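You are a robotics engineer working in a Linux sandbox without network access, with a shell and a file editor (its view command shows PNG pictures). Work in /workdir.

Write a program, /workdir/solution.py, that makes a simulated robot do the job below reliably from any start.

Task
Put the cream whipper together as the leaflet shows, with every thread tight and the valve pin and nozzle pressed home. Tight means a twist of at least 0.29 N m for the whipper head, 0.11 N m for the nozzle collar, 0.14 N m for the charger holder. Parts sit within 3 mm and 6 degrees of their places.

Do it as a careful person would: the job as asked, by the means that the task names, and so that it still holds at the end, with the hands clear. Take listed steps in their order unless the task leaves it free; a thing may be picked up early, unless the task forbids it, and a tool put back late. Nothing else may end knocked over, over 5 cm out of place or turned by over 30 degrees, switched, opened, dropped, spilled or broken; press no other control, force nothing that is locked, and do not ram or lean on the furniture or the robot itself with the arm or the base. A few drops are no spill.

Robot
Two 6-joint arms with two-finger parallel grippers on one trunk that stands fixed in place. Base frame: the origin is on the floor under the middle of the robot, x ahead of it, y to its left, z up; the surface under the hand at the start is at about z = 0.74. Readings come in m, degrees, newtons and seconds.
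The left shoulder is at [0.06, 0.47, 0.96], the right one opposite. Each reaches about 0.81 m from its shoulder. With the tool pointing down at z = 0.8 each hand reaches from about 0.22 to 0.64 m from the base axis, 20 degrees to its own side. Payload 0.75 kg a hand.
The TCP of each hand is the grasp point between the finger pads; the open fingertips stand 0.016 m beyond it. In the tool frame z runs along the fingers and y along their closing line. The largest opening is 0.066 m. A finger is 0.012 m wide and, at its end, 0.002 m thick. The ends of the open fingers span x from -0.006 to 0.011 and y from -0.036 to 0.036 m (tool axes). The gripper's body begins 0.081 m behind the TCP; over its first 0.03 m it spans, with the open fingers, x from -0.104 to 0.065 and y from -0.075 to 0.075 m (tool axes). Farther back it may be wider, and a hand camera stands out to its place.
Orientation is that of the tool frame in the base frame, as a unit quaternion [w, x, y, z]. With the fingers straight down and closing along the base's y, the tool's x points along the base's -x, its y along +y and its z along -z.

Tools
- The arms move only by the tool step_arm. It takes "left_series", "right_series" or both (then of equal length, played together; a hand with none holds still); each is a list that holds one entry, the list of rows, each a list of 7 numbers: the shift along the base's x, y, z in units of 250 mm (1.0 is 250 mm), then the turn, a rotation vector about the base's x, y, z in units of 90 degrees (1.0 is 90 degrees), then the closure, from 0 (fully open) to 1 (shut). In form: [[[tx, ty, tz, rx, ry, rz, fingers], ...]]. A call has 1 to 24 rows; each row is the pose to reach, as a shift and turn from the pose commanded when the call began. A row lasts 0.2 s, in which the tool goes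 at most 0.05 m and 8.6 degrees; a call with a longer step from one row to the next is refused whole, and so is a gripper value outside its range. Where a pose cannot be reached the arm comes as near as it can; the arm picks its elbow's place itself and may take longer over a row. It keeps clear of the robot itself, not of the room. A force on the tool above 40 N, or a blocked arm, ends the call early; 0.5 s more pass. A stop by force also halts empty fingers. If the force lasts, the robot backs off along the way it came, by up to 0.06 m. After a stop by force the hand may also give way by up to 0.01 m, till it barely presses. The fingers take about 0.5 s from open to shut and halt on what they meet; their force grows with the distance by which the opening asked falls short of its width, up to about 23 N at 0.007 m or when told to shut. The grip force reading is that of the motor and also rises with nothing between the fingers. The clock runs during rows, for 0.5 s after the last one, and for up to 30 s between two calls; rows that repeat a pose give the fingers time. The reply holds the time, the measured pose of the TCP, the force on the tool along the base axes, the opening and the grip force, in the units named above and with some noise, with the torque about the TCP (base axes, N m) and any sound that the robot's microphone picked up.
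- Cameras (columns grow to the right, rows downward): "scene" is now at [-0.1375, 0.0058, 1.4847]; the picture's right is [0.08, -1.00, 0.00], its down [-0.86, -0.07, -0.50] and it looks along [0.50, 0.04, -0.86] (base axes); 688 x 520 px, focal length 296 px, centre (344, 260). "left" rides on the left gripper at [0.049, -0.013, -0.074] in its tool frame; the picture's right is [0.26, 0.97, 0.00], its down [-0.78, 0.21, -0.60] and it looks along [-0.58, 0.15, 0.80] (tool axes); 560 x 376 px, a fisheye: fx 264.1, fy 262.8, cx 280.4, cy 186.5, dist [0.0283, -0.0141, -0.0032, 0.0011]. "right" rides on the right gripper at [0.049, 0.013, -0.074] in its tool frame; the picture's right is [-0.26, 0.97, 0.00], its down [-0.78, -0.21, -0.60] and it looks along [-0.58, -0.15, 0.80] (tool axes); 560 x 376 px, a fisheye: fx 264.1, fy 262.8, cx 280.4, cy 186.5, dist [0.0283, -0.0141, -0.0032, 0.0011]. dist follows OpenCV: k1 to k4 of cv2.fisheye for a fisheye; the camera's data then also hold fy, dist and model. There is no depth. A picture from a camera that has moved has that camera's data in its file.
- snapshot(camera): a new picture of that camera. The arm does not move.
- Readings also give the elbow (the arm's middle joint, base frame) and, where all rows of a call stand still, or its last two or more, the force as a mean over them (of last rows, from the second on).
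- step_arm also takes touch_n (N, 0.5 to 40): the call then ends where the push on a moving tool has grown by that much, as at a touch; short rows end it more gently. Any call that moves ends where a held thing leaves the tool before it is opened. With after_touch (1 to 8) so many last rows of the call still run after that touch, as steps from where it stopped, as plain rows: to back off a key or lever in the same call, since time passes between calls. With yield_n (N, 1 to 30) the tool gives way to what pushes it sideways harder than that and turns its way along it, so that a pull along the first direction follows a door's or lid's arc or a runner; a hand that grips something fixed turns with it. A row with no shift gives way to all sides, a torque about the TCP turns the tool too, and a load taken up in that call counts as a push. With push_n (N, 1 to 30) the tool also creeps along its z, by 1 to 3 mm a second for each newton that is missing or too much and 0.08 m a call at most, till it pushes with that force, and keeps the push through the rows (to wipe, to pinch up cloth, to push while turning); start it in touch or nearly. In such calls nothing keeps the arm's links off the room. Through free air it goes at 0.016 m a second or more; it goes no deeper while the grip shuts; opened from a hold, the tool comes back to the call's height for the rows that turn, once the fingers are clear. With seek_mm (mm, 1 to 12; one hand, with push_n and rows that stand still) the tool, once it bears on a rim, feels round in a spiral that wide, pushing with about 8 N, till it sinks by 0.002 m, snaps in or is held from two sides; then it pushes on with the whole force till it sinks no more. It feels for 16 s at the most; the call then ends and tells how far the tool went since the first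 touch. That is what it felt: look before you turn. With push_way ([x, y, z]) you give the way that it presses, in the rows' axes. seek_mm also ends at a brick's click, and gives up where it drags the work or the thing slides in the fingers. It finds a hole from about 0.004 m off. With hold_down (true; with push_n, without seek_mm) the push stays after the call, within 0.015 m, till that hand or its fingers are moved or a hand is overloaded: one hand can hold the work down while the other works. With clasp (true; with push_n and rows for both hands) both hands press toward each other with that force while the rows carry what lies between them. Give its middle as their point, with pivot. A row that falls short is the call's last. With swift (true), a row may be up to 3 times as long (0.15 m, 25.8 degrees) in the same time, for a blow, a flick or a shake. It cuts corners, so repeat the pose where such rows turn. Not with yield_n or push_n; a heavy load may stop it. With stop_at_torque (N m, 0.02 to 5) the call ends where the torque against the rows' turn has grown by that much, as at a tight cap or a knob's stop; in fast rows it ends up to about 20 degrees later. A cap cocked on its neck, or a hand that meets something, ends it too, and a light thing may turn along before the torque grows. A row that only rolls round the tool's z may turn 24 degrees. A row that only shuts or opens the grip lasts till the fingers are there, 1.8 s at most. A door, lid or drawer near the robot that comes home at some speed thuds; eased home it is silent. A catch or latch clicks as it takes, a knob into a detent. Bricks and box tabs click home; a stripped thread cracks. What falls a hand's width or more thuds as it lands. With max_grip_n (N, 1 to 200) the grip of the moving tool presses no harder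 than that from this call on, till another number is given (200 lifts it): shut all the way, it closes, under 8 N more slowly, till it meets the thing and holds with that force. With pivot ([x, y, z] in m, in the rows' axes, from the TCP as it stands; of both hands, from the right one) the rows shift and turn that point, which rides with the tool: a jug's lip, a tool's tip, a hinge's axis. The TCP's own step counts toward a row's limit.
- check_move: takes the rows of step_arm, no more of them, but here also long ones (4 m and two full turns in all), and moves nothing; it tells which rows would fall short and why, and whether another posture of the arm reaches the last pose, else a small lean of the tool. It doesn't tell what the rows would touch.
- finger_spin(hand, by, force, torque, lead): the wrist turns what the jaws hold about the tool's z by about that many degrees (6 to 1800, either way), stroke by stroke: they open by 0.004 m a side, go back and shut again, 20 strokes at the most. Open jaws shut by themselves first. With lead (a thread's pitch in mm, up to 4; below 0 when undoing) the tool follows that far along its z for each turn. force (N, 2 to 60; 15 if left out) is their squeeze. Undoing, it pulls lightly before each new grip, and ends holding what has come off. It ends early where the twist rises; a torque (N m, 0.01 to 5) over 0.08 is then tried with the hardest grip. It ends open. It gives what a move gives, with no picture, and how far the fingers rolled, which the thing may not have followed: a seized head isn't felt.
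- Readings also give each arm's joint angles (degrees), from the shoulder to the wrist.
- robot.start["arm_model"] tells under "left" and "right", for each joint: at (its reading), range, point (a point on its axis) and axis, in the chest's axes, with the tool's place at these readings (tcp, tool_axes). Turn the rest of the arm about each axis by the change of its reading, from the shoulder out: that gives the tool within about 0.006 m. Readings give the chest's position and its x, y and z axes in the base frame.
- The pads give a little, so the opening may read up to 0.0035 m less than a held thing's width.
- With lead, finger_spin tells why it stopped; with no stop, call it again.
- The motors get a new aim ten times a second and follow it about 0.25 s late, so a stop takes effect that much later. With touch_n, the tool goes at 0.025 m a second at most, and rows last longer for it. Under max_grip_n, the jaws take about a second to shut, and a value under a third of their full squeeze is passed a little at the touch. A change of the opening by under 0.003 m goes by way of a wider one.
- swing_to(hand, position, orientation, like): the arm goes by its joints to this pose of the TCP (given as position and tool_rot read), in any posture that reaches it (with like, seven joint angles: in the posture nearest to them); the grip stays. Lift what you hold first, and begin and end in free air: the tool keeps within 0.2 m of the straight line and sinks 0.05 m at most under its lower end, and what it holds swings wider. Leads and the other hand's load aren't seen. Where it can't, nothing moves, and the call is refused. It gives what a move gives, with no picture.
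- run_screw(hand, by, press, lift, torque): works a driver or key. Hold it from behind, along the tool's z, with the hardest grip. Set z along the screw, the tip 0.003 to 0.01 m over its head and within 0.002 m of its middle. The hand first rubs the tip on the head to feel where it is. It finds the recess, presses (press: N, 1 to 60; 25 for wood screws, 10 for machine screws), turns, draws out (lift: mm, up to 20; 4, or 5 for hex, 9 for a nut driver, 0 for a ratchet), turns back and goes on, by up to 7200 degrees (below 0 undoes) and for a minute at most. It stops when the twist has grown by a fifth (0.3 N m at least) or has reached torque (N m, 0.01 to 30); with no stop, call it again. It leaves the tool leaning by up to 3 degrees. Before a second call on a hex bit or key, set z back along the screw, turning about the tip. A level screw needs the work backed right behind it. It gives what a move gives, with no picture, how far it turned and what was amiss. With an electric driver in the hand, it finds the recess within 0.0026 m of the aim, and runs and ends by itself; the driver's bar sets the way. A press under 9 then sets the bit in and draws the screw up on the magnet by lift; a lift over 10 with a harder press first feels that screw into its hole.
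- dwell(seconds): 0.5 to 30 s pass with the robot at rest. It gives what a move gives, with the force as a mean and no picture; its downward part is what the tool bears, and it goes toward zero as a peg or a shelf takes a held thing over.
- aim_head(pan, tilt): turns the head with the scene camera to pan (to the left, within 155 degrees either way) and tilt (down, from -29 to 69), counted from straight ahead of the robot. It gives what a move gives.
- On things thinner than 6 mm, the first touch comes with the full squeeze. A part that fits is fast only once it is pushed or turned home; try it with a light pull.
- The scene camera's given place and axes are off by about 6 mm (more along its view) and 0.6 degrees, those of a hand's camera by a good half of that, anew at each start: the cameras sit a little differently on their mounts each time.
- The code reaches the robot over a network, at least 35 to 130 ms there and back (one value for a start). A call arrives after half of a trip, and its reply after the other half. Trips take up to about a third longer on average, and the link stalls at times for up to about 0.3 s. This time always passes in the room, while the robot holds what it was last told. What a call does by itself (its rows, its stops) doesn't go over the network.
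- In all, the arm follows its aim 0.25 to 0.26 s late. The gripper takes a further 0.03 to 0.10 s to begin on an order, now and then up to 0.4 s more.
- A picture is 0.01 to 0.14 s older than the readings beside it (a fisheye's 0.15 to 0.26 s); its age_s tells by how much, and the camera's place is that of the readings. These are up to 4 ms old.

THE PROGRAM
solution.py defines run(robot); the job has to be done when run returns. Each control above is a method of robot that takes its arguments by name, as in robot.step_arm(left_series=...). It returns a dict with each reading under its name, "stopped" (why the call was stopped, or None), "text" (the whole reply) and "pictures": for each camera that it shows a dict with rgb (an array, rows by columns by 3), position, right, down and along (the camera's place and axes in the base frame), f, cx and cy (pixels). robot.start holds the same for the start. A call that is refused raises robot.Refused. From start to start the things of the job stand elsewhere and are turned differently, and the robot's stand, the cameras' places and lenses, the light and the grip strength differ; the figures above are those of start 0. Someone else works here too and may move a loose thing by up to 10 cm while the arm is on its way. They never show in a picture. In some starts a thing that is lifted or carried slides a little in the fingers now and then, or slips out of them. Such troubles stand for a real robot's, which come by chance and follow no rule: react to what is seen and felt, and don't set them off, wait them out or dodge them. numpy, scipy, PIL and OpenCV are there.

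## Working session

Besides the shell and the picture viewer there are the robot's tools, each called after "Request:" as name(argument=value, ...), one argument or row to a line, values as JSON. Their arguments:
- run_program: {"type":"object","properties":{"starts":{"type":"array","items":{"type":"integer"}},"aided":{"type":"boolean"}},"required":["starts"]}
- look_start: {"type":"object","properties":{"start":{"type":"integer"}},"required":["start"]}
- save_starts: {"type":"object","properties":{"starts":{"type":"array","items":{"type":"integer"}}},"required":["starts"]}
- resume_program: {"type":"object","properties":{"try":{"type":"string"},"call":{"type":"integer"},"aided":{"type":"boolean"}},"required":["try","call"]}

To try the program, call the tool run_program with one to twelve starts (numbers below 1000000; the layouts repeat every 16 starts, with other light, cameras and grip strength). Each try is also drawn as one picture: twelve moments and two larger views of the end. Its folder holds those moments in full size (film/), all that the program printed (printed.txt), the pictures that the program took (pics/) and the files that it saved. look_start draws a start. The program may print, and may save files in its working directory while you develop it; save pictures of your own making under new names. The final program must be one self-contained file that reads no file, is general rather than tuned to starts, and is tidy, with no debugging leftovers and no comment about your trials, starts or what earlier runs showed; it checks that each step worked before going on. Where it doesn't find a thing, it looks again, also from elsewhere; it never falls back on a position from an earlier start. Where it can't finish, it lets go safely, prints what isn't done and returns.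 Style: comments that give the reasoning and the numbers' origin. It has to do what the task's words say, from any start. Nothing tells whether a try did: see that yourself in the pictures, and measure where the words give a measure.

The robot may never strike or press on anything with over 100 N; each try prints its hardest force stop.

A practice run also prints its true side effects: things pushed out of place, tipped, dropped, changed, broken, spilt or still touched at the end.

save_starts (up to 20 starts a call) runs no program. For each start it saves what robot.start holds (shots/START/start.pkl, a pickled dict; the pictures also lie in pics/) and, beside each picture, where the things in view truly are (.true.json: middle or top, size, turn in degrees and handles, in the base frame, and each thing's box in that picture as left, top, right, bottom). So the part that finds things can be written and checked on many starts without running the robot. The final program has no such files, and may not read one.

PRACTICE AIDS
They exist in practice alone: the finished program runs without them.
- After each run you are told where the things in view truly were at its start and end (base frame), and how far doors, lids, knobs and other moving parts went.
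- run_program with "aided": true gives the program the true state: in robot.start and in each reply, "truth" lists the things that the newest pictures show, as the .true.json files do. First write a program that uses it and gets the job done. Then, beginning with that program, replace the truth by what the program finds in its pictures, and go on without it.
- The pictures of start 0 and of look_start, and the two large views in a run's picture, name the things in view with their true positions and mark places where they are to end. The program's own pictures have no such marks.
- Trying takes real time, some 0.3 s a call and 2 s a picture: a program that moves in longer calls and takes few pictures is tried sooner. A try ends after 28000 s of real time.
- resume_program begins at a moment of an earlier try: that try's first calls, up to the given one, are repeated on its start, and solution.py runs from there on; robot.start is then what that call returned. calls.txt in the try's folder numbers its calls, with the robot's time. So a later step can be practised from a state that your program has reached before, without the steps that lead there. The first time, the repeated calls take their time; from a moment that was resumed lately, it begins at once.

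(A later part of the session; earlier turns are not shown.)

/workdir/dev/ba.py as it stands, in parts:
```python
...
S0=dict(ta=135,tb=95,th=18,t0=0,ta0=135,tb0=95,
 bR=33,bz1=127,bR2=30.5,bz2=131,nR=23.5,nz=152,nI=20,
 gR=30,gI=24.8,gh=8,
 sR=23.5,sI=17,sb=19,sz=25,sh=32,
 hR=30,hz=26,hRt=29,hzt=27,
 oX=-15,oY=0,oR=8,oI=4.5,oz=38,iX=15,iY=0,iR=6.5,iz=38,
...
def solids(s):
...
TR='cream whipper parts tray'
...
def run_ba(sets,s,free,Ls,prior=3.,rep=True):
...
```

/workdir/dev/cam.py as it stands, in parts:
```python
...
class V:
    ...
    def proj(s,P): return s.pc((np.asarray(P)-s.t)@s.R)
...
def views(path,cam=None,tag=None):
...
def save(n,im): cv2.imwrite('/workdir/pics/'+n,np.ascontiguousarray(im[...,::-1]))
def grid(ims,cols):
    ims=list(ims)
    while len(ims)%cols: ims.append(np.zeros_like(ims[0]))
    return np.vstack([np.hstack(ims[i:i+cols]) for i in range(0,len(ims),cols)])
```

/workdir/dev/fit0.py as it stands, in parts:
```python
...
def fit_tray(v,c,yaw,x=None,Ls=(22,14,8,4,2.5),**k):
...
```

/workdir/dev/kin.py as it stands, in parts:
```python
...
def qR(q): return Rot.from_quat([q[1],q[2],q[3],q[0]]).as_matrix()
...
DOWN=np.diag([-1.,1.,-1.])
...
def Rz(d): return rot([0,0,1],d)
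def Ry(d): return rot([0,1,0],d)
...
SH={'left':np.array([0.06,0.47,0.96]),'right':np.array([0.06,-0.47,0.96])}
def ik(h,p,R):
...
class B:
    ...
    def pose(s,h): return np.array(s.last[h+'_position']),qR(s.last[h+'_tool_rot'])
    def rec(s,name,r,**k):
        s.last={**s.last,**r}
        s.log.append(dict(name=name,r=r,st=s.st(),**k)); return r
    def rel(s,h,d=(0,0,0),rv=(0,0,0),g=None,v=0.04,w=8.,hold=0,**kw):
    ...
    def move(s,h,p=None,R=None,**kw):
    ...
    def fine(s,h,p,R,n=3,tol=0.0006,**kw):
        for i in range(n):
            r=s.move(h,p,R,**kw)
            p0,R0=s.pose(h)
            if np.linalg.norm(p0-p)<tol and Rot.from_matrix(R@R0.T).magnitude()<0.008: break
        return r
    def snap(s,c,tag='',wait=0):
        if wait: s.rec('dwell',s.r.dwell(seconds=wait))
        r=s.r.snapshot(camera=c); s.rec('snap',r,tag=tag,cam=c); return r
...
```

View /workdir/pics/a.png

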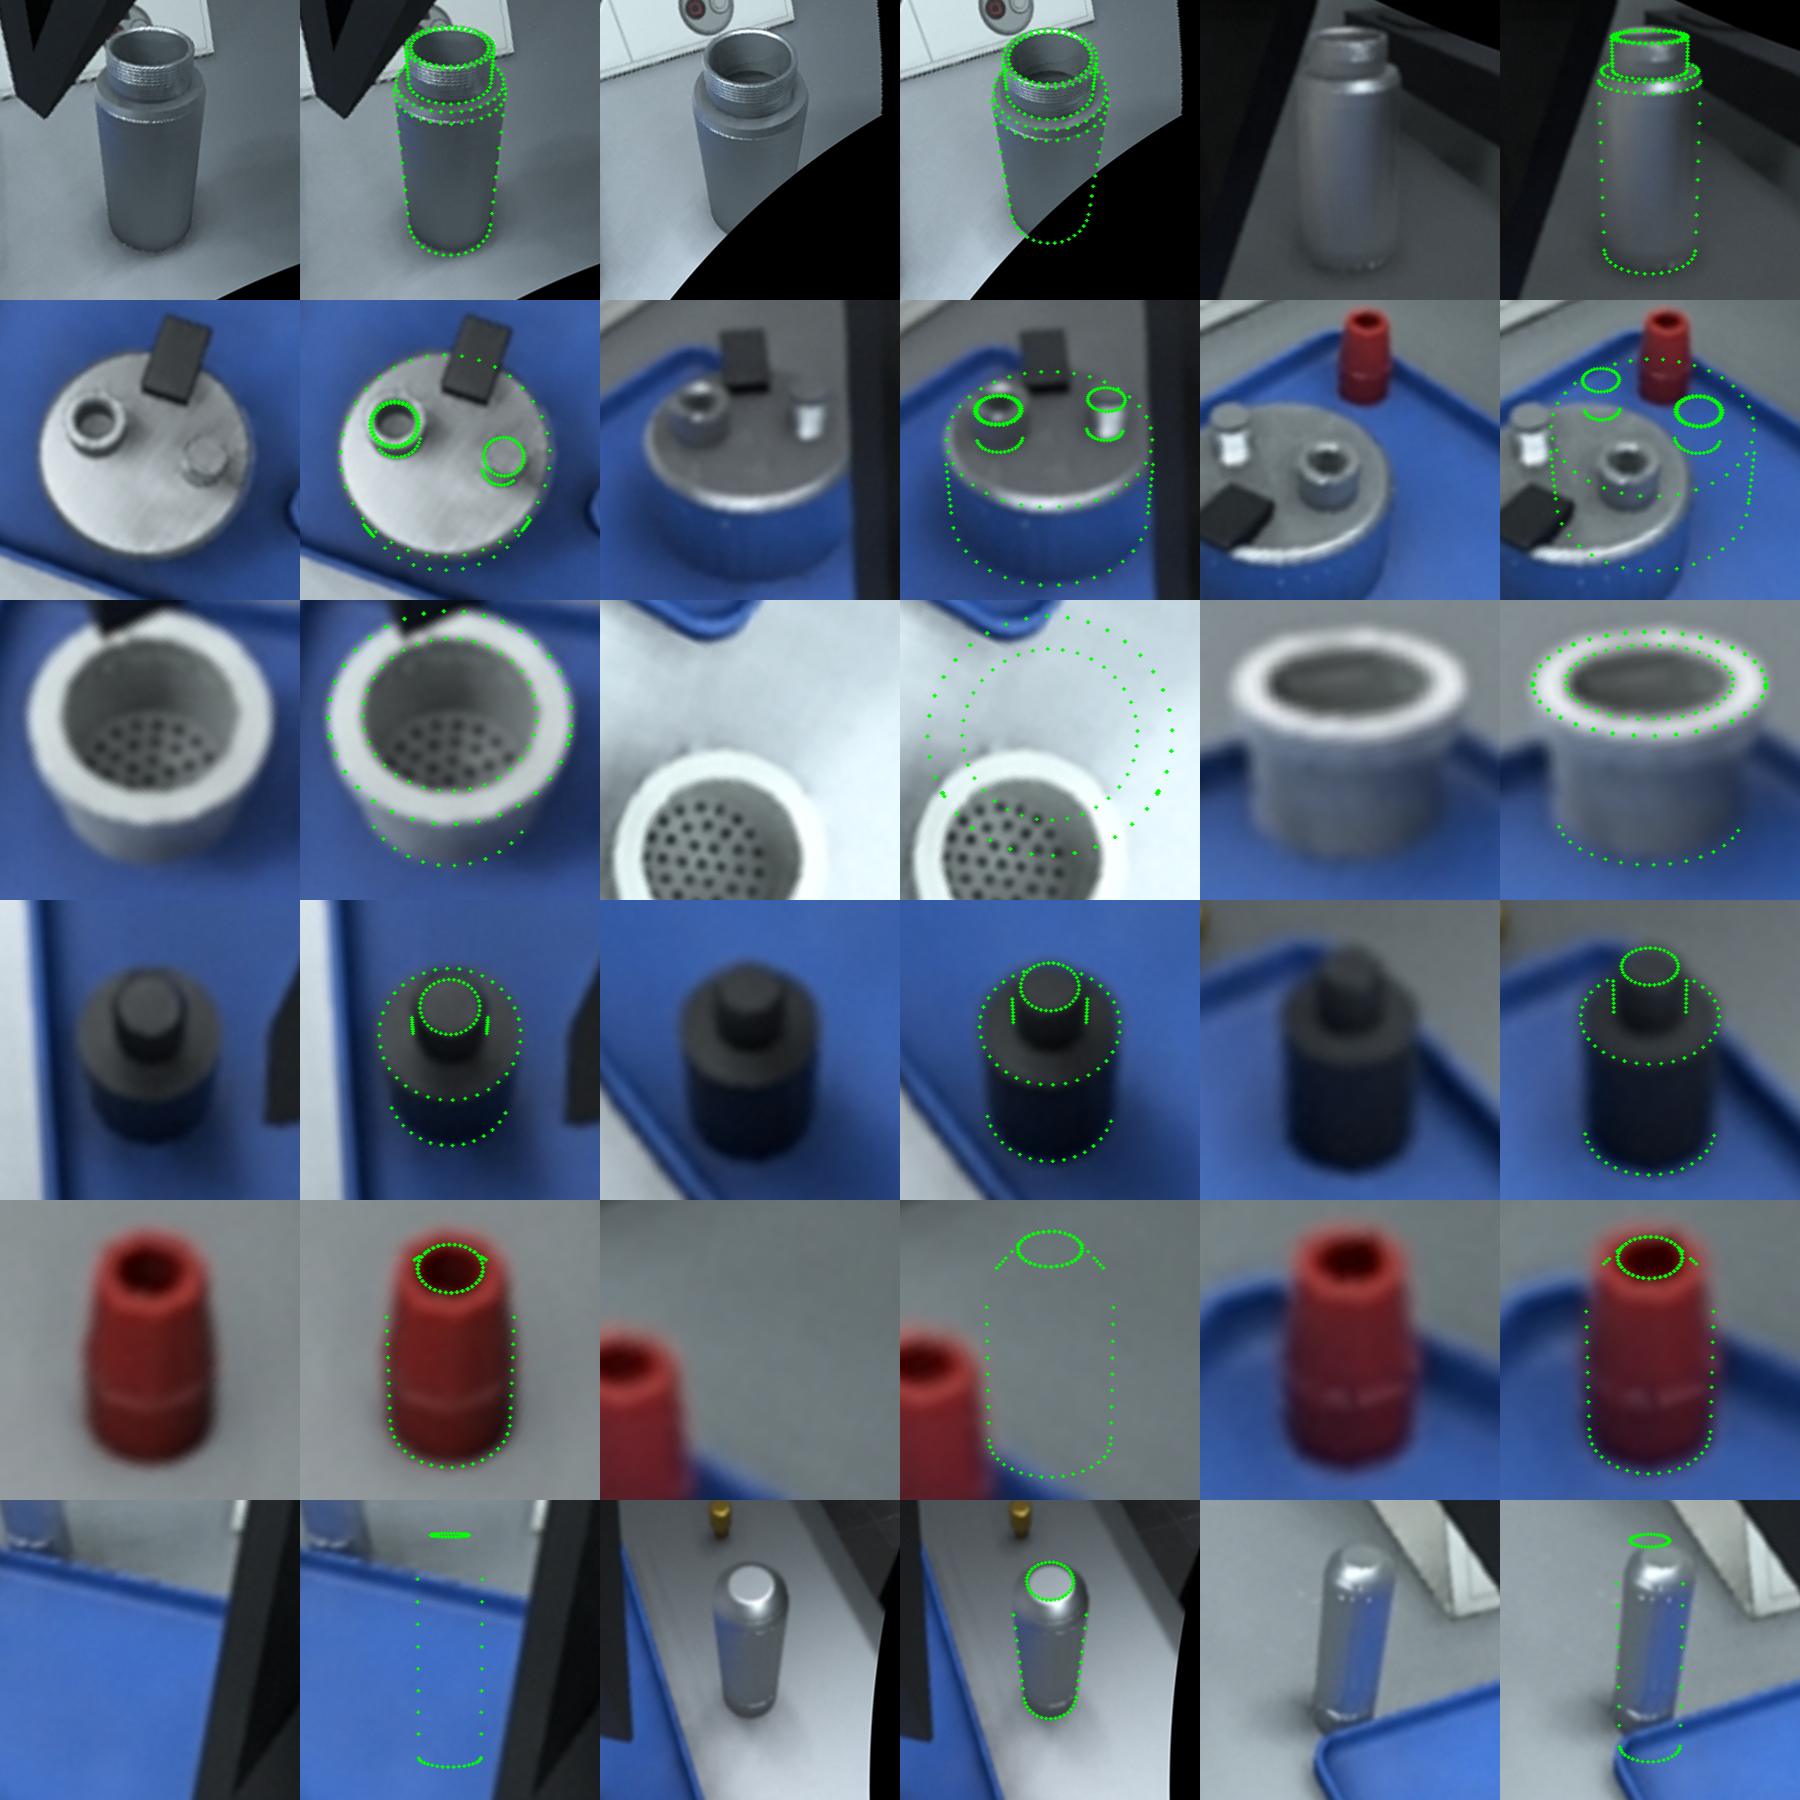

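```bash
cd /workdir/dev; cat > ba2.py <<'E'
import ba
from ba import *
import sys
np.set_printoptions(precision=2,suppress=True,linewidth=200)
S0.update(th=9,ta=134.5,tb=94.5,ta0=134.5,tb0=94.5,bR=32.8,bz1=124,bR2=31,bz2=131,nR=23.7,nI=21,gI=25,sI=17,sb=19.4,sz=25,hR=30,hz=28,hRt=28.5,hzt=30.5,oX=-15,oR=7.8,oI=4.8,oz=40,iX=15.5,iR=6,iz=41,cz=27,cs=5.6,zR=8.8,zz=12,zt=6.6,kR=12.4,kz=78,kt=6.5)
st=int(sys.argv[1])
vs,T=views(f'/workdir/runs/003_start{st}'); vs=[v for v in vs if v.e['tag'] in('cal','rep')]
t=T[TR]
for v in vs: fit_tray(v,t['centre'],t['yaw'],h=0.009)
for h in('left','right'):
    m=np.median([v.x for v in vs if v.e['cam']==h],0)
    for v in vs:
        if v.e['cam']==h:
            x1,r1=v.x.copy(),(abs(v.res)<.5).sum()
            fit_tray(v,t['centre'],t['yaw'],x=m.copy(),Ls=(10,6,4,2.5),h=0.009)
            if (abs(v.res)<.5).sum()<r1-3: v.x=x1
O={n:np.zeros(4) for n in T if (n==TR or n in solids(S0)) and T[n]['tilt']==0}
sets=[(vs,T,O)]
s=dict(S0)
run_ba(sets,s,[],(5,3.5,2.5))
run_ba(sets,s,['th','ta','tb','ta0','tb0'],(2.5,2))
print({k:round(float(s[k]),2) for k in ['th','ta','tb','ta0','tb0']})
for v in vs:
    for a in('img','mask'): v.__dict__.pop(a,None)
pickle.dump((sets,s),open(f'/workdir/dev/ba2_{st}.pkl','wb'))
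if st==0:
  for v in vs: print(v.e['cam'][0],np.degrees(v.x[:3]),v.x[3:]*1000,v.e['st'][v.e['cam']+'_joint angles'])
E
export OMP_NUM_THREADS=1 OPENBLAS_NUM_THREADS=1; time (python3 ba2.py 1 > o1.txt & python3 ba2.py 0; wait; python3 ba2.py 5; cat o1.txt)
```

```text
L 5 med 0.798
L 3.5 med 0.428
L 2.5 med 0.367
L 2.5 med 0.364
L 2 med 0.314
{'th': 11.09, 'ta': 134.77, 'tb': 94.62, 'ta0': 134.08, 'tb0': 94.13}
l [-2.47 -2.31  1.14] [-2.84  0.99  1.47] [29.3, 24.2, 0.0, 89.0, 2.4, 53.3, -113.4]
l [-2.04 -2.96  0.23] [-4.38 -1.7   2.07] [24.2, 24.6, 0.0, 72.0, -13.5, 81.1, -110.2]
l [-1.54 -2.89  1.94] [-2.98  2.28 -0.15] [19.3, 24.3, 0.0, 83.8, 16.1, 73.1, -106.2]
l [-1.85 -2.32  0.11] [ 0.06 -2.35  2.09] [22.3, 7.0, 0.0, 92.1, -14.1, 77.0, -90.1]
l [-1.06 -2.9   1.21] [-1.67  0.43  1.73] [8.4, 14.1, 0.0, 85.2, 2.9, 75.8, -92.1]
l [-2.39 -4.43  1.15] [-9.17  2.51 -7.24] [21.9, 4.9, 0.0, 107.6, 0.4, 74.5, -72.6]
l [-2.69 -2.7   1.21] [-3.9   6.13 -1.87] [30.3, 13.6, 0.0, 96.7, 4.1, 58.7, -59.0]
l [-1.63 -4.37  1.77] [-7.8   3.26 -7.83] [13.9, 5.8, 0.0, 105.7, 14.7, 76.0, -69.2]
l [-1.78 -4.08  0.27] [-7.94 -0.58 -5.02] [19.2, -10.6, 0.0, 117.5, -10.5, 70.0, -45.6]
l [-2.44 -3.14  0.05] [-6.27  0.77 -3.28] [32.6, 9.0, 0.0, 100.6, -6.2, 61.1, -24.0]
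l [-2.19 -2.02  1.18] [-5.64 -3.34 -1.23] [47.8, -10.1, 0.0, 121.1, 3.4, 66.7, -0.3]
l [-1.7  -2.61  0.86] [-4.9  -1.84 -3.02] [33.2, 29.9, 0.0, 80.7, -4.3, 80.7, -7.3]
l [-1.25 -3.08  1.18] [-6.52 -3.52 -3.62] [35.5, 28.8, 0.0, 87.7, 1.5, 74.4, 1.1]
l [-2.5  -2.63 -0.08] [-8.46 -0.54 -2.63] [43.8, -6.0, 0.0, 105.4, -10.6, 79.1, 13.8]
l [-1.19 -3.02  1.32] [-8.3  -1.55 -4.5 ] [42.4, 2.3, 0.0, 117.1, 15.2, 63.6, 26.2]
l [-1.47 -2.09  1.33] [-6.82 -7.05 -2.31] [48.1, 25.7, 0.0, 69.4, 7.5, 102.2, 71.9]
l [-2.07 -2.31  0.72] [-8.29 -6.27 -2.43] [51.0, 22.3, 0.0, 82.9, -8.3, 86.0, 90.2]
l [-2.38 -1.13  1.31] [-8.99 -6.04  1.03] [65.1, 24.2, 0.0, 69.2, 6.4, 84.6, 104.2]
l [-2.23 -1.63  0.79] [-7.12 -5.63  0.89] [53.1, 30.6, 0.0, 63.6, -2.5, 82.6, 100.9]
l [-2.69 -0.63  0.08] [-10.8   -6.18   1.14] [70.0, 25.2, 0.0, 74.9, -17.8, 76.1, 122.9]
l [-2.35 -1.77  0.8 ] [-7.55 -5.71 -1.11] [57.8, 39.2, 0.0, 63.6, -4.6, 84.5, 114.0]
l [-1.66 -2.24  1.62] [-4.76 -4.35 -0.86] [48.1, 39.6, 0.0, 67.7, 10.9, 78.7, 122.5]
l [-1.9  -2.4   1.01] [-8.49 -4.71 -2.61] [48.9, 14.6, 0.0, 97.8, 0.2, 67.5, 48.8]
l [-1.92 -2.38  0.99] [-8.52 -4.56 -2.69] [48.9, 15.2, 0.0, 97.3, 0.0, 67.8, 48.6]
l [-1.83 -2.31  1.04] [-8.23 -5.18 -2.52] [48.9, 15.0, 0.0, 97.5, 0.0, 68.0, 49.1]
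l [-2.1  -2.2   0.98] [-7.82 -3.7  -1.15] [49.0, 14.5, 0.0, 98.0, 0.0, 67.5, 48.9]
l [-2.12 -2.18  1.  ] [-7.52 -3.95 -1.65] [48.9, 15.0, 0.0, 97.9, 0.1, 67.2, 48.9]
l [-1.95 -2.33  0.99] [-8.16 -4.46 -2.33] [48.9, 14.9, 0.0, 97.4, 0.0, 67.7, 49.2]
r [-0.38  0.01 -0.84] [-5.67 -3.69  1.36] [76.0, 24.0, 0.0, 72.6, -6.5, 68.3, 53.2]
r [-0.41  0.11 -0.74] [-4.6  -4.51  3.06] [72.8, 44.5, 0.0, 42.4, 0.4, 75.3, 35.8]
r [ 0.08  0.38 -0.48] [-3.89 -7.3   5.15] [69.7, 25.4, 0.0, 79.1, -12.9, 62.6, 38.0]
r [-0.25 -0.2  -0.78] [-5.79 -3.6   2.5 ] [65.2, 45.7, 0.0, 39.2, -16.8, 81.9, 20.4]
r [-0.11  0.28 -0.65] [-1.48 -5.22  6.09] [60.3, 30.1, 0.0, 54.4, -3.7, 96.0, 13.0]
r [-0.18  0.19 -0.73] [-3.96 -5.57  4.  ] [66.0, 28.6, 0.0, 72.4, -12.5, 65.4, 22.1]
r [-0.11  0.31 -0.72] [-3.74 -5.89  3.78] [64.7, 23.6, 0.0, 75.2, -12.2, 64.8, 19.1]
r [ 0.02  0.27 -0.66] [-3.78 -6.41  3.76] [65.9, 25.9, 0.0, 71.4, -16.7, 67.3, 18.4]
r [-0.44  0.18 -0.85] [-2.47 -5.65  4.63] [51.8, 34.4, 0.0, 58.2, 14.2, 79.8, -5.5]
r [-0.42  0.23 -0.73] [-3.16 -5.59  3.92] [75.3, 44.1, 0.0, 45.1, -5.8, 76.5, 18.2]
r [-0.36 -0.04 -0.86] [-4.53 -4.78  3.02] [68.6, 29.6, 0.0, 68.9, -8.8, 67.2, 12.8]
r [-0.27  0.26 -0.77] [-2.1  -6.02  4.48] [60.8, 45.3, 0.0, 28.0, 3.6, 93.7, 1.6]
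r [-0.23  0.1  -0.76] [-3.16 -6.04  4.55] [64.0, 45.4, 0.0, 34.5, -0.1, 84.3, 2.2]
r [-0.38 -0.07 -0.92] [-0.42 -3.73  6.08] [48.5, 32.9, 0.0, 50.6, 10.4, 112.8, -8.4]
r [-0.05  0.38 -0.78] [-2.25 -6.06  4.21] [59.8, 33.9, 0.0, 49.0, -10.9, 78.8, -3.5]
r [-0.29  0.16 -0.76] [-2.61 -6.94  2.43] [64.2, 30.3, 0.0, 73.2, -1.6, 57.8, -2.1]
r [-0.27  0.4  -0.78] [ 0.72 -7.24  4.55] [51.3, 36.7, 0.0, 49.1, 15.6, 89.6, -21.7]
r [ 0.07  0.55 -0.88] [ 0.03 -6.64  4.02] [52.7, 25.7, 0.0, 65.4, -7.1, 76.6, -20.5]
r [-0.22  0.44 -0.81] [ 2.45 -7.76  3.86] [41.4, 46.4, 0.0, 23.1, 18.7, 113.9, -43.1]
r [ 0.51 -0.29 -0.71] [-2.32 -8.16  4.71] [53.8, 47.8, 0.0, 25.9, 2.4, 86.8, -37.5]
r [-0.41 -0.26 -1.01] [-1.79 -5.75  8.6 ] [42.6, 42.1, 0.0, 41.7, 0.2, 96.0, -57.9]
r [-0.52  0.8  -0.71] [ 3.38 -5.67  4.61] [45.9, 51.0, 0.0, 25.1, 1.2, 92.4, -70.6]
r [-0.4  -0.02 -0.75] [-2.95 -4.42  5.4 ] [59.1, 35.9, 0.0, 55.6, 0.1, 88.8, 9.1]
r [-0.41 -0.05 -0.79] [-3.27 -4.33  5.68] [59.0, 36.4, 0.0, 54.9, -0.1, 89.0, 8.9]
r [-0.36 -0.01 -0.74] [-2.95 -4.48  5.53] [59.0, 35.8, 0.0, 55.9, -0.1, 88.2, 8.8]
r [-0.37  0.01 -0.76] [-2.98 -4.55  5.74] [59.0, 36.3, 0.0, 55.3, 0.0, 88.6, 9.0]
r [-0.4   0.05 -0.79] [-2.73 -4.44  5.82] [59.1, 36.4, 0.0, 55.5, -0.1, 89.0, 9.2]
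r [-0.39 -0.04 -0.74] [-3.26 -4.48  5.54] [59.1, 36.3, 0.0, 54.8, -0.2, 89.1, 9.0]
L 5 med 0.862
L 3.5 med 0.476
L 2.5 med 0.414
L 2.5 med 0.399
L 2 med 0.373
{'th': 10.73, 'ta': 134.68, 'tb': 94.44, 'ta0': 134.45, 'tb0': 94.59}
L 5 med 0.871
L 3.5 med 0.439
L 2.5 med 0.38
L 2.5 med 0.371
L 2 med 0.331
{'th': 11.58, 'ta': 134.68, 'tb': 94.42, 'ta0': 134.33, 'tb0': 94.19}
real	1m46.839s
user	2m23.968s
sys	0m1.419s
```

```bash
cd /workdir/dev; cat > em.py <<'E'
from ba import *
from kin import SH,Rx,Ry,Rz,qR,ik
np.set_printoptions(precision=2,suppress=True,linewidth=200)
def chain(h,q):
    s=1 if h=='right' else -1
    q1,q2,_,q4,q5,q6,q7=q; S=SH[h]
    A=Rz(s*q1); B=A@Ry(q2+11.3); E=S+B[:,2]*.3058; C=A@Ry(q2+q4); W=E+C[:,2]*.3; D=C@Rz(s*q5); F=D@Ry(q6); G=F@Rz(s*q7)
    ax=np.array([A[:,2],A[:,1],A[:,1],C[:,2],D[:,1],F[:,2]]); pt=np.array([S,S,E,W,W,W])
    return ax,pt,G,W+G[:,2]*.1997
def design(h,v,kind):
    ax,pt,G,p=chain(h,v.e['st'][h+'_joint angles'])
    J=np.vstack([ax.T,np.cross(ax,v.t0-pt).T])
    cols=[J]
    M=np.zeros((6,6)); M[:3,:3]=G; M[3:,3:]=G; cols.append(M)
    if kind>=1:
        com=[(pt[1]+pt[2])/2,(pt[2]+pt[3])/2,pt[3]+G[:,2]*.08]; m=[.8,.7,.7]
        tq=np.zeros(6)
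        for j,first in enumerate([0,0,1,2,2,2]):
            tq[j]=sum(np.cross(com[k]-pt[j],[0,0,-9.81*m[k]])@ax[j] for k in range(first,3))
        cols.append((J*tq)[:,1:5])
        v.tq=tq
    if kind>=2: cols.append((J*np.tanh(tq/0.02))[:,3:5])
    if kind>=3: cols.append(np.vstack([np.zeros((3,3)),np.eye(3)]))
    return np.hstack(cols)
if __name__=='__main__':
  for st in(0,1,5):
    (sets,s)=pickle.load(open(f'ba2_{st}.pkl','rb')); vs=sets[0][0]
    for h in('left','right'):
        w=[v for v in vs if v.e['cam']==h]
        for kind in(0,1,2):
            A=np.array([design(h,v,kind) for v in w]); y=np.array([v.x for v in w]); sg=np.r_[[.002]*3,[.0007]*3]
            pr=np.r_[[.05]*6,[.006]*3,[.003]*3,[.01]*4,[.01]*2,[.005]*3][:A.shape[2]]; W=np.ones(len(w))
            for it in range(15):
                Aw=(A/sg[:,None]*W[:,None,None]).reshape(-1,A.shape[2]); yw=(y/sg*W[:,None]).ravel()
                x=np.linalg.solve(Aw.T@Aw+np.diag(pr**-2),Aw.T@yw); r=y-A@x; W=1/np.sqrt(1+((r/sg)**2).mean(1)/1.5)**1.5
            print(st,h[0],kind,'med res deg',np.degrees(np.median(abs(r[:,:3]),0)),'mm',np.median(abs(r[:,3:]),0)*1000,'| q',np.degrees(x[:6]),'cam',np.degrees(x[6:9]),x[9:12]*1000,np.degrees(x[12:]))
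E
python3 em.py
```

```text
0 l 0 med res deg [0.13 0.16 0.1 ] mm [1.69 1.19 0.95] | q [-0.66 -1.36  2.21 -0.14 -3.92 -1.6 ] cam [-0.39 -0.36 -0.03] [ 3.74 -1.04  0.07] []
0 l 1 med res deg [0.13 0.19 0.1 ] mm [1.47 0.92 0.68] | q [-0.65 -2.35  2.22 -0.14 -3.85 -1.6 ] cam [-0.44 -0.29 -0.02] [ 3.53 -1.29  1.  ] [ 0.15  0.   -0.03  0.18]
0 l 2 med res deg [0.14 0.19 0.09] mm [1.48 0.92 0.7 ] | q [-0.64 -2.36  2.5  -0.15 -3.86 -1.59] cam [-0.45 -0.29 -0.02] [ 3.56 -1.32  0.95] [ 0.15 -0.09  0.11 -0.03 -0.05  0.07]
0 r 0 med res deg [0.06 0.11 0.04] mm [0.79 0.32 0.44] | q [-0.05  0.03  0.15 -0.06  0.27  0.69] cam [ 0.07 -0.14  0.03] [ 4.67 -0.56 -6.22] []
0 r 1 med res deg [0.07 0.11 0.04] mm [0.76 0.35 0.47] | q [-0.03  0.07 -0.37 -0.09  0.3   0.71] cam [ 0.04 -0.15  0.03] [ 4.56 -0.66 -5.93] [-0.01  0.16  0.15  0.16]
0 r 2 med res deg [0.07 0.12 0.04] mm [0.76 0.36 0.47] | q [-0.03  0.05 -0.38 -0.1   0.32  0.71] cam [ 0.03 -0.16  0.03] [ 4.5  -0.66 -5.87] [-0.01  0.17 -0.    0.18  0.03 -0.  ]
1 l 0 med res deg [0.16 0.15 0.12] mm [0.39 1.22 0.83] | q [-0.31 -0.5   0.92 -0.14 -1.69  2.12] cam [-0.48 -0.24  0.03] [ 6.95 -1.47 -1.19] []
1 l 1 med res deg [0.17 0.15 0.12] mm [0.35 1.24 0.96] | q [-0.31 -0.86  1.22 -0.13 -1.66  2.13] cam [-0.44 -0.22  0.03] [ 6.93 -1.43 -0.96] [ 0.06 -0.1   0.1  -0.08]
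1 l 2 med res deg [0.17 0.15 0.12] mm [0.36 1.25 0.95] | q [-0.31 -0.85  1.1  -0.13 -1.67  2.13] cam [-0.44 -0.22  0.03] [ 6.94 -1.43 -1.02] [ 0.06 -0.06  0.11  0.03 -0.   -0.02]
1 r 0 med res deg [0.1  0.1  0.04] mm [0.73 0.71 0.41] | q [ 1.97 -0.02 -0.12 -4.15 -2.15  2.61] cam [-0.06  0.35  0.02] [-2.24  0.96  4.76] []
1 r 1 med res deg [0.11 0.1  0.06] mm [0.78 0.75 0.42] | q [ 1.99  0.09  0.37 -4.18 -2.1   2.62] cam [-0.09  0.33  0.02] [-2.22  0.92  4.89] [-0.02 -0.17  0.29  0.39]
1 r 2 med res deg [0.11 0.09 0.06] mm [0.77 0.73 0.42] | q [ 1.99  0.09  0.29 -4.18 -2.09  2.62] cam [-0.09  0.32  0.02] [-2.29  0.9   4.91] [-0.02 -0.14  0.03  0.48  0.05 -0.02]
5 l 0 med res deg [0.06 0.1  0.1 ] mm [0.95 1.47 1.43] | q [ 1.17 -1.84  2.   -4.15 -2.81  8.05] cam [-0.59 -0.29  0.12] [ 2.78 -0.8   1.46] []
5 l 1 med res deg [0.08 0.09 0.09] mm [0.94 1.54 1.01] | q [ 1.16 -2.04  1.84 -4.15 -2.78  8.04] cam [-0.6  -0.28  0.12] [ 2.72 -0.72  1.65] [0.04 0.05 0.11 0.02]
5 l 2 med res deg [0.09 0.1  0.07] mm [0.93 1.48 1.02] | q [ 1.16 -2.06  1.82 -4.16 -2.76  8.04] cam [-0.61 -0.28  0.12] [ 2.7  -0.7   1.78] [ 0.04  0.05 -0.07  0.01  0.06  0.01]
5 r 0 med res deg [0.11 0.09 0.07] mm [0.63 0.35 0.64] | q [-0.98  0.3  -0.48  1.61  1.32  5.49] cam [-0.61  0.45  0.1 ] [-4.07 -2.49 -1.7 ] []
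5 r 1 med res deg [0.11 0.08 0.07] mm [0.7  0.38 0.64] | q [-0.98  0.78 -0.01  1.64  1.28  5.48] cam [-0.58  0.47  0.1 ] [-3.88 -2.51 -2.01] [-0.06 -0.16 -0.3  -0.34]
5 r 2 med res deg [0.12 0.09 0.07] mm [0.68 0.36 0.64] | q [-0.98  0.8  -0.09  1.64  1.26  5.48] cam [-0.58  0.48  0.1 ] [-3.84 -2.51 -2.09] [-0.07 -0.13 -0.09 -0.24 -0.04 -0.02]
```

```bash
cd /workdir
cd dev; python3 - <<'E'
from cam import *
from kin import qR
ims=[]
vs,T=views('/workdir/runs/003_start0',cam='right',tag='fing')
for v in vs:
    st=v.e['st']; R=qR(st['right_tool_rot']); p=np.array(st['right_position']); w=st['right_gripper_width']
    im=(255*(v.rgb/255.)**0.55).astype(np.uint8); im=cv2.resize(im,None,fx=1.6,fy=1.6,interpolation=cv2.INTER_CUBIC)
    for sg in(-1,1):
        for x,z in((-0.006,0.016),(0.011,0.016),(0,0),(0,-.03),(0,-.06)):
            u=v.proj(p+R@[x,sg*w/2,z])*1.6+.3; cv2.circle(im,(int(u[0]),int(u[1])),2,(0,255,0),-1)
    ims.append(im[::-1,::-1])
save('a.png',grid([ims[i] for i in(4,1,2,3)],2))
print((v.t-p)@R, R.T@v.R)
E
```

```text
[ 0.04833177  0.01314489 -0.07363418] [[-0.25444354 -0.77587238 -0.57730455]
 [ 0.96708713 -0.20473981 -0.15107644]
 [-0.00098118 -0.59674422  0.80243091]]
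```

View /workdir/pics/a.png

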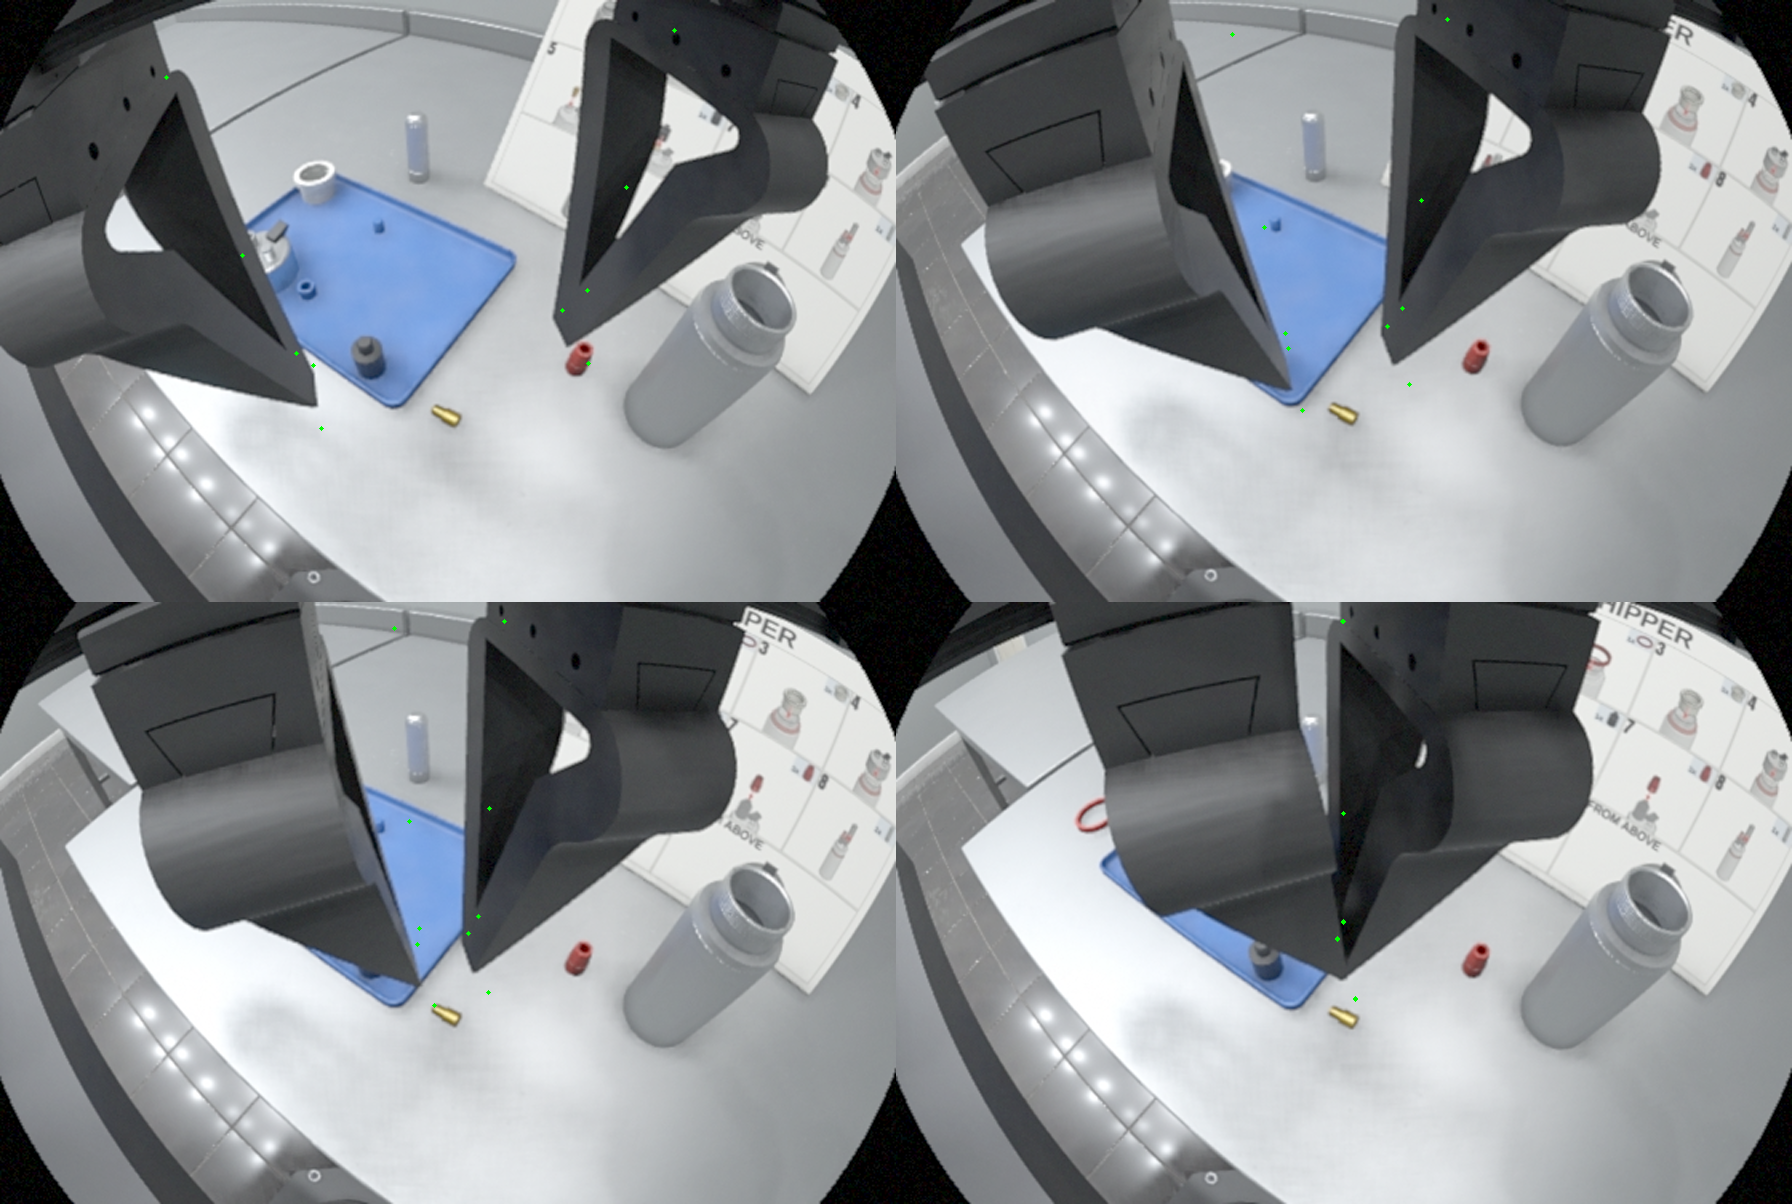

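```bash
cd /workdir; cat > dev/p3.py <<'E'
def run(robot):
    b=B(robot); rng=np.random.default_rng(1)
    h='right'
    cp,cR=b.pose(h); cp=cp.copy(); out=[]
    def go(p,R,**k):
        nonlocal cp,cR
        b.rel(h,p-cp,Rot.from_matrix(R@cR.T).as_rotvec(),**k); cp,cR=p.copy(),R.copy()
        out.append(('go',cp,cR,b.st()))
    def dw(t):
        b.rec('dwell',robot.dwell(seconds=t)); out.append(('dw',cp,cR,b.st()))
    p0=np.array([0.40,-0.2,0.96]); R0=Rz(40)@DOWN
    go(p0,R0)
    for t in(.5,.5,1,2,4,8): dw(t)
    for ax in range(3):
        e=np.eye(3)[ax]
        go(p0-e*0.02,R0)
        for s in list(np.arange(-6,7,2))+list(np.arange(4,-13,-2)): go(p0+e*s/1000,R0)
        for t in(.5,1,2,4): dw(t)
    for i in range(30):
        go(p0+rng.normal(0,.008,3),Rot.from_rotvec(rng.normal(0,.02,3)).as_matrix()@R0)
    for a in(20,40,20,0): go(p0,Rz(a)@R0,w=20)
    pickle.dump(out,open('mo.pkl','wb'))
    go(np.array([0.27,-0.35,1.05]),DOWN)
    # bottle grip, start 1
    dq=np.array([-0.31,-0.5,0.92,-0.14,-1.69,2.12])
    def fk(h,q):
        s=1 if h=='right' else -1
        A=Rz(s*q[0]); E=SH[h]+(A@Ry(q[1]+11.3))[:,2]*.3058; C=A@Ry(q[1]+q[2]); G=C@Rz(s*q[3])@Ry(q[4])@Rz(s*q[5])
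        return E+C[:,2]*.3+G[:,2]*.1997,G
    h='left'; c=np.array([0.341,-0.13,0.84]); az=-65; R=Rz(az)@Ry(-75)@DOWN; a=Rz(az)@[1,0,0]
    def tr(p,R): return fk(h,ik(h,p,R)-dq)
    b.move(h,*tr(c-a*0.12+[0,0,0.15],R)); b.fine(h,*tr(c-a*0.08,R)); b.snap(h,wait=.5); b.snap('scene')
    for d in(0.04,0.03,0.025,0.02):
        b.fine(h,*tr(c-a*d,R),v=0.005); r=b.snap(h,wait=.5); print(d,b.last['left_ft_force'],[t['centre'] for t in r['truth'] if 'bottle' in t['name']])
    b.rel(h,g=1.,hold=3); r=b.snap(h,wait=.5); print(b.last['left_gripper_width'],b.last['left_grasp_force'],b.last['left_ft_force'],[t for t in r['truth'] if 'bottle' in t['name']])
    b.rel(h,[0,0,.03],v=.01); r=b.snap('scene',wait=.5); print(b.last['left_gripper_width'],b.last['left_grasp_force'],b.last['left_ft_force'],[t for t in r['truth'] if 'bottle' in t['name']])
    b.snap(h)
    b.rel(h,[0,0,-.03],v=.01); r=b.snap('scene',wait=.5); print(b.last['left_gripper_width'],b.last['left_grasp_force'],b.last['left_ft_force'],[t for t in r['truth'] if 'bottle' in t['name']])
    b.move('right',[0.341,-0.13,1.0],DOWN); b.move('right',[0.341,-0.13,0.93],DOWN); b.snap('scene'); b.snap('left'); b.snap('right')
    for k in range(5):
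        b.rel('right',rv=[0,0,np.radians(45)],w=22)
    b.snap('scene'); b.snap('left')
    b.save()
E
cat dev/kin.py dev/p3.py > solution.py
```

```text
(no output)
```

Request:
run_program(
  starts=[1],
  aided=true,
)

```text
start 1: the program crashed; ended at 116 s after 101 calls; force stops 0; side effects: none; picture: runs/004_start1/film.png
truly, at the start (base frame, m): whipper bottle middle [0.341, -0.13, 0.816], turned 74.0 degrees; neck gasket middle [0.368, 0.174, 0.748], turned 97.0 degrees; neck sieve middle [0.458, 0.22, 0.76], turned -56.0 degrees; whipper head middle [0.441, 0.036, 0.766], turned -134.0 degrees; valve pin middle [0.263, 0.008, 0.751], turned 65.0 degrees; nozzle collar middle [0.539, 0.224, 0.76], turned -19.0 degrees; piping nozzle middle [0.479, -0.192, 0.755], turned -83.0 degrees; charger holder middle [0.281, 0.103, 0.783], turned 51.0 degrees; cream whipper parts tray middle [0.41, 0.13, 0.749], turned -90.0 degrees; cream whipper leaflet middle [0.645, -0.07, 0.873], turned -85.0 degrees
truly, at the end (base frame, m): whipper bottle middle [0.341, -0.13, 0.816], turned 74.0 degrees; neck gasket middle [0.368, 0.174, 0.748], turned 97.0 degrees; neck sieve middle [0.458, 0.22, 0.76], turned -56.0 degrees; whipper head middle [0.441, 0.036, 0.766], turned -134.0 degrees; valve pin middle [0.263, 0.008, 0.751], turned 65.0 degrees; nozzle collar middle [0.539, 0.224, 0.76], turned -19.0 degrees; piping nozzle middle [0.479, -0.192, 0.755], turned -83.0 degrees; charger holder middle [0.281, 0.103, 0.783], turned 51.0 degrees; cream whipper leaflet middle [0.645, -0.07, 0.873], turned -85.0 degrees; cream whipper parts tray middle [0.41, 0.13, 0.749], turned -90.0 degrees
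Traceback (most recent call last):
  File "solution.py", line 98, in run
    for a in(20,40,20,0): go(p0,Rz(a)@R0,w=20)
                          ~~^^^^^^^^^^^^^^^^^^
  File "solution.py", line 84, in go
    b.rel(h,p-cp,Rot.from_matrix(R@cR.T).as_rotvec(),**k); cp,cR=p.copy(),R.copy()
    ~~~~~^^^^^^^^^^^^^^^^^^^^^^^^^^^^^^^^^^^^^^^^^^^^^^^^
  File "solution.py", line 48, in rel
    r=s.r.step_arm(**{h+'_series':[[[float(x) for x in q] for q in rows]]},**kw)
Refused: row 1 steps farther than a row can; nothing moved
```

```bash
cd /workdir; sed -i 's/for a in(20,40,20,0): go(p0,Rz(a)@R0,w=20)/for a in(0,20,40,20,0): go(p0,Rz(a)@R0,w=8)/; s/b.rel(.right.,rv=\[0,0,np.radians(45)\],w=22)/b.rel("right",rv=[0,0,np.radians(45)])/' dev/p3.py; cat dev/kin.py dev/p3.py > solution.py
```

```text
(no output)
```

Request:
run_program(
  starts=[1],
  aided=true,
)

```text
start 1: the program ran to its end; ended at 173 s after 156 calls; force stops 0; side effects: none; picture: runs/005_start1/film.png
truly, at the start (base frame, m): whipper bottle middle [0.341, -0.13, 0.816], turned 74.0 degrees; neck gasket middle [0.368, 0.174, 0.748], turned 97.0 degrees; neck sieve middle [0.458, 0.22, 0.76], turned -56.0 degrees; whipper head middle [0.441, 0.036, 0.766], turned -134.0 degrees; valve pin middle [0.263, 0.008, 0.751], turned 65.0 degrees; nozzle collar middle [0.539, 0.224, 0.76], turned -19.0 degrees; piping nozzle middle [0.479, -0.192, 0.755], turned -83.0 degrees; charger holder middle [0.281, 0.103, 0.783], turned 51.0 degrees; cream whipper parts tray middle [0.41, 0.13, 0.749], turned -90.0 degrees; cream whipper leaflet middle [0.645, -0.07, 0.873], turned -85.0 degrees
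truly, at the end (base frame, m): whipper bottle middle [0.326, -0.173, 0.816], turned 143.0 degrees; neck gasket middle [0.368, 0.174, 0.748], turned 97.0 degrees; neck sieve middle [0.458, 0.22, 0.76], turned -56.0 degrees; whipper head middle [0.441, 0.036, 0.766], turned -134.0 degrees; valve pin middle [0.263, 0.008, 0.751], turned 65.0 degrees; nozzle collar middle [0.539, 0.224, 0.76], turned -19.0 degrees; piping nozzle middle [0.479, -0.192, 0.755], turned -83.0 degrees; charger holder middle [0.281, 0.103, 0.783], turned 51.0 degrees; cream whipper parts tray middle [0.41, 0.13, 0.749], turned -90.0 degrees; cream whipper leaflet middle [0.645, -0.07, 0.873], turned -85.0 degrees
TE ['left hand out of reach, approached as far as the arm can: row 7 (row 7: joint 4, 6 at its end (1 is at the shoulder); short by 0.006 m and 1.0 degrees)']
  NOTE ['left hand out of reach, approached as far as the arm can: row 4 (row 4: joint 4, 6 at its end (1 is at the shoulder); short by 0.006 m and 1.0 degrees)']
  NOTE ['left hand out of reach, approached as far as the arm can: row 3 (row 3: joint 4, 6 at its end (1 is at the shoulder); short by 0.006 m and 1.0 degrees)']
0.04 [-2.4, 5.1, 3.0] [[0.341, -0.13, 0.816]]
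  NOTE ['left hand out of reach, approached as far as the arm can: row 3 (row 3: joint 4, 6 at its end (1 is at the shoulder); short by 0.007 m and 1.0 degrees)']
  NOTE ['left hand out of reach, approached as far as the arm can: row 2 (row 2: joint 4, 6 at its end (1 is at the shoulder); short by 0.003 m and 1.0 degrees)']
  NOTE ['left hand out of reach, approached as far as the arm can: row 2 (row 2: joint 4, 6 at its end (1 is at the shoulder); short by 0.005 m and 2.0 degrees)']
0.03 [-2.6, 6.1, 2.7] [[0.342, -0.133, 0.816]]
  NOTE ['left hand out of reach, approached as far as the arm can: row 2 (row 2: joint 4, 6 at its end (1 is at the shoulder); short by 0.005 m and 2.0 degrees)']
  NOTE ['left hand out of reach, approached as far as the arm can: row 1 (row 1: joint 4, 6 at its end (1 is at the shoulder); short by 0.004 m and 2.0 degrees)']
0.025 [-0.8, 5.3, 2.4] [[0.342, -0.136, 0.816]]
  NOTE ['left hand out of reach, approached as far as the arm can: row 2 (row 2: joint 4, 6 at its end (1 is at the shoulder); short by 0.005 m and 2.0 degrees)']
  NOTE ['left hand out of reach, approached as far as the arm can: row 2 (row 2: joint 4, 6 at its end (1 is at the shoulder); short by 0.005 m and 2.0 degrees)']
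  NOTE ['left hand out of reach, approached as far as the arm can: row 1 (row 1: joint 4, 6 at its end (1 is at the shoulder); short by 0.004 m and 2.0 degrees)']
0.02 [-2.3, 6.7, 2.6] [[0.341, -0.141, 0.817]]
0.0 17.1 [-2.3, 3.3, 3.5] [{'name': 'whipper bottle', 'centre': [0.326, -0.173, 0.816], 'size': [0.066, 0.066, 0.152], 'yaw': 143.0, 'tilt': 0, 'foot_top_z': [0.74, 0.892]}]
0.0 17.2 [2.5, -5.9, -5.4] [{'name': 'whipper bottle', 'centre': [0.326, -0.173, 0.816], 'size': [0.066, 0.066, 0.152], 'yaw': 143.0, 'tilt': 0, 'foot_top_z': [0.74, 0.892]}]
0.0 17.8 [-1.4, 3.8, 2.9] [{'name': 'whipper bottle', 'centre': [0.326, -0.173, 0.816], 'size': [0.066, 0.066, 0.152], 'yaw': 143.0, 'tilt': 0, 'foot_top_z': [0.74, 0.892]}]
```

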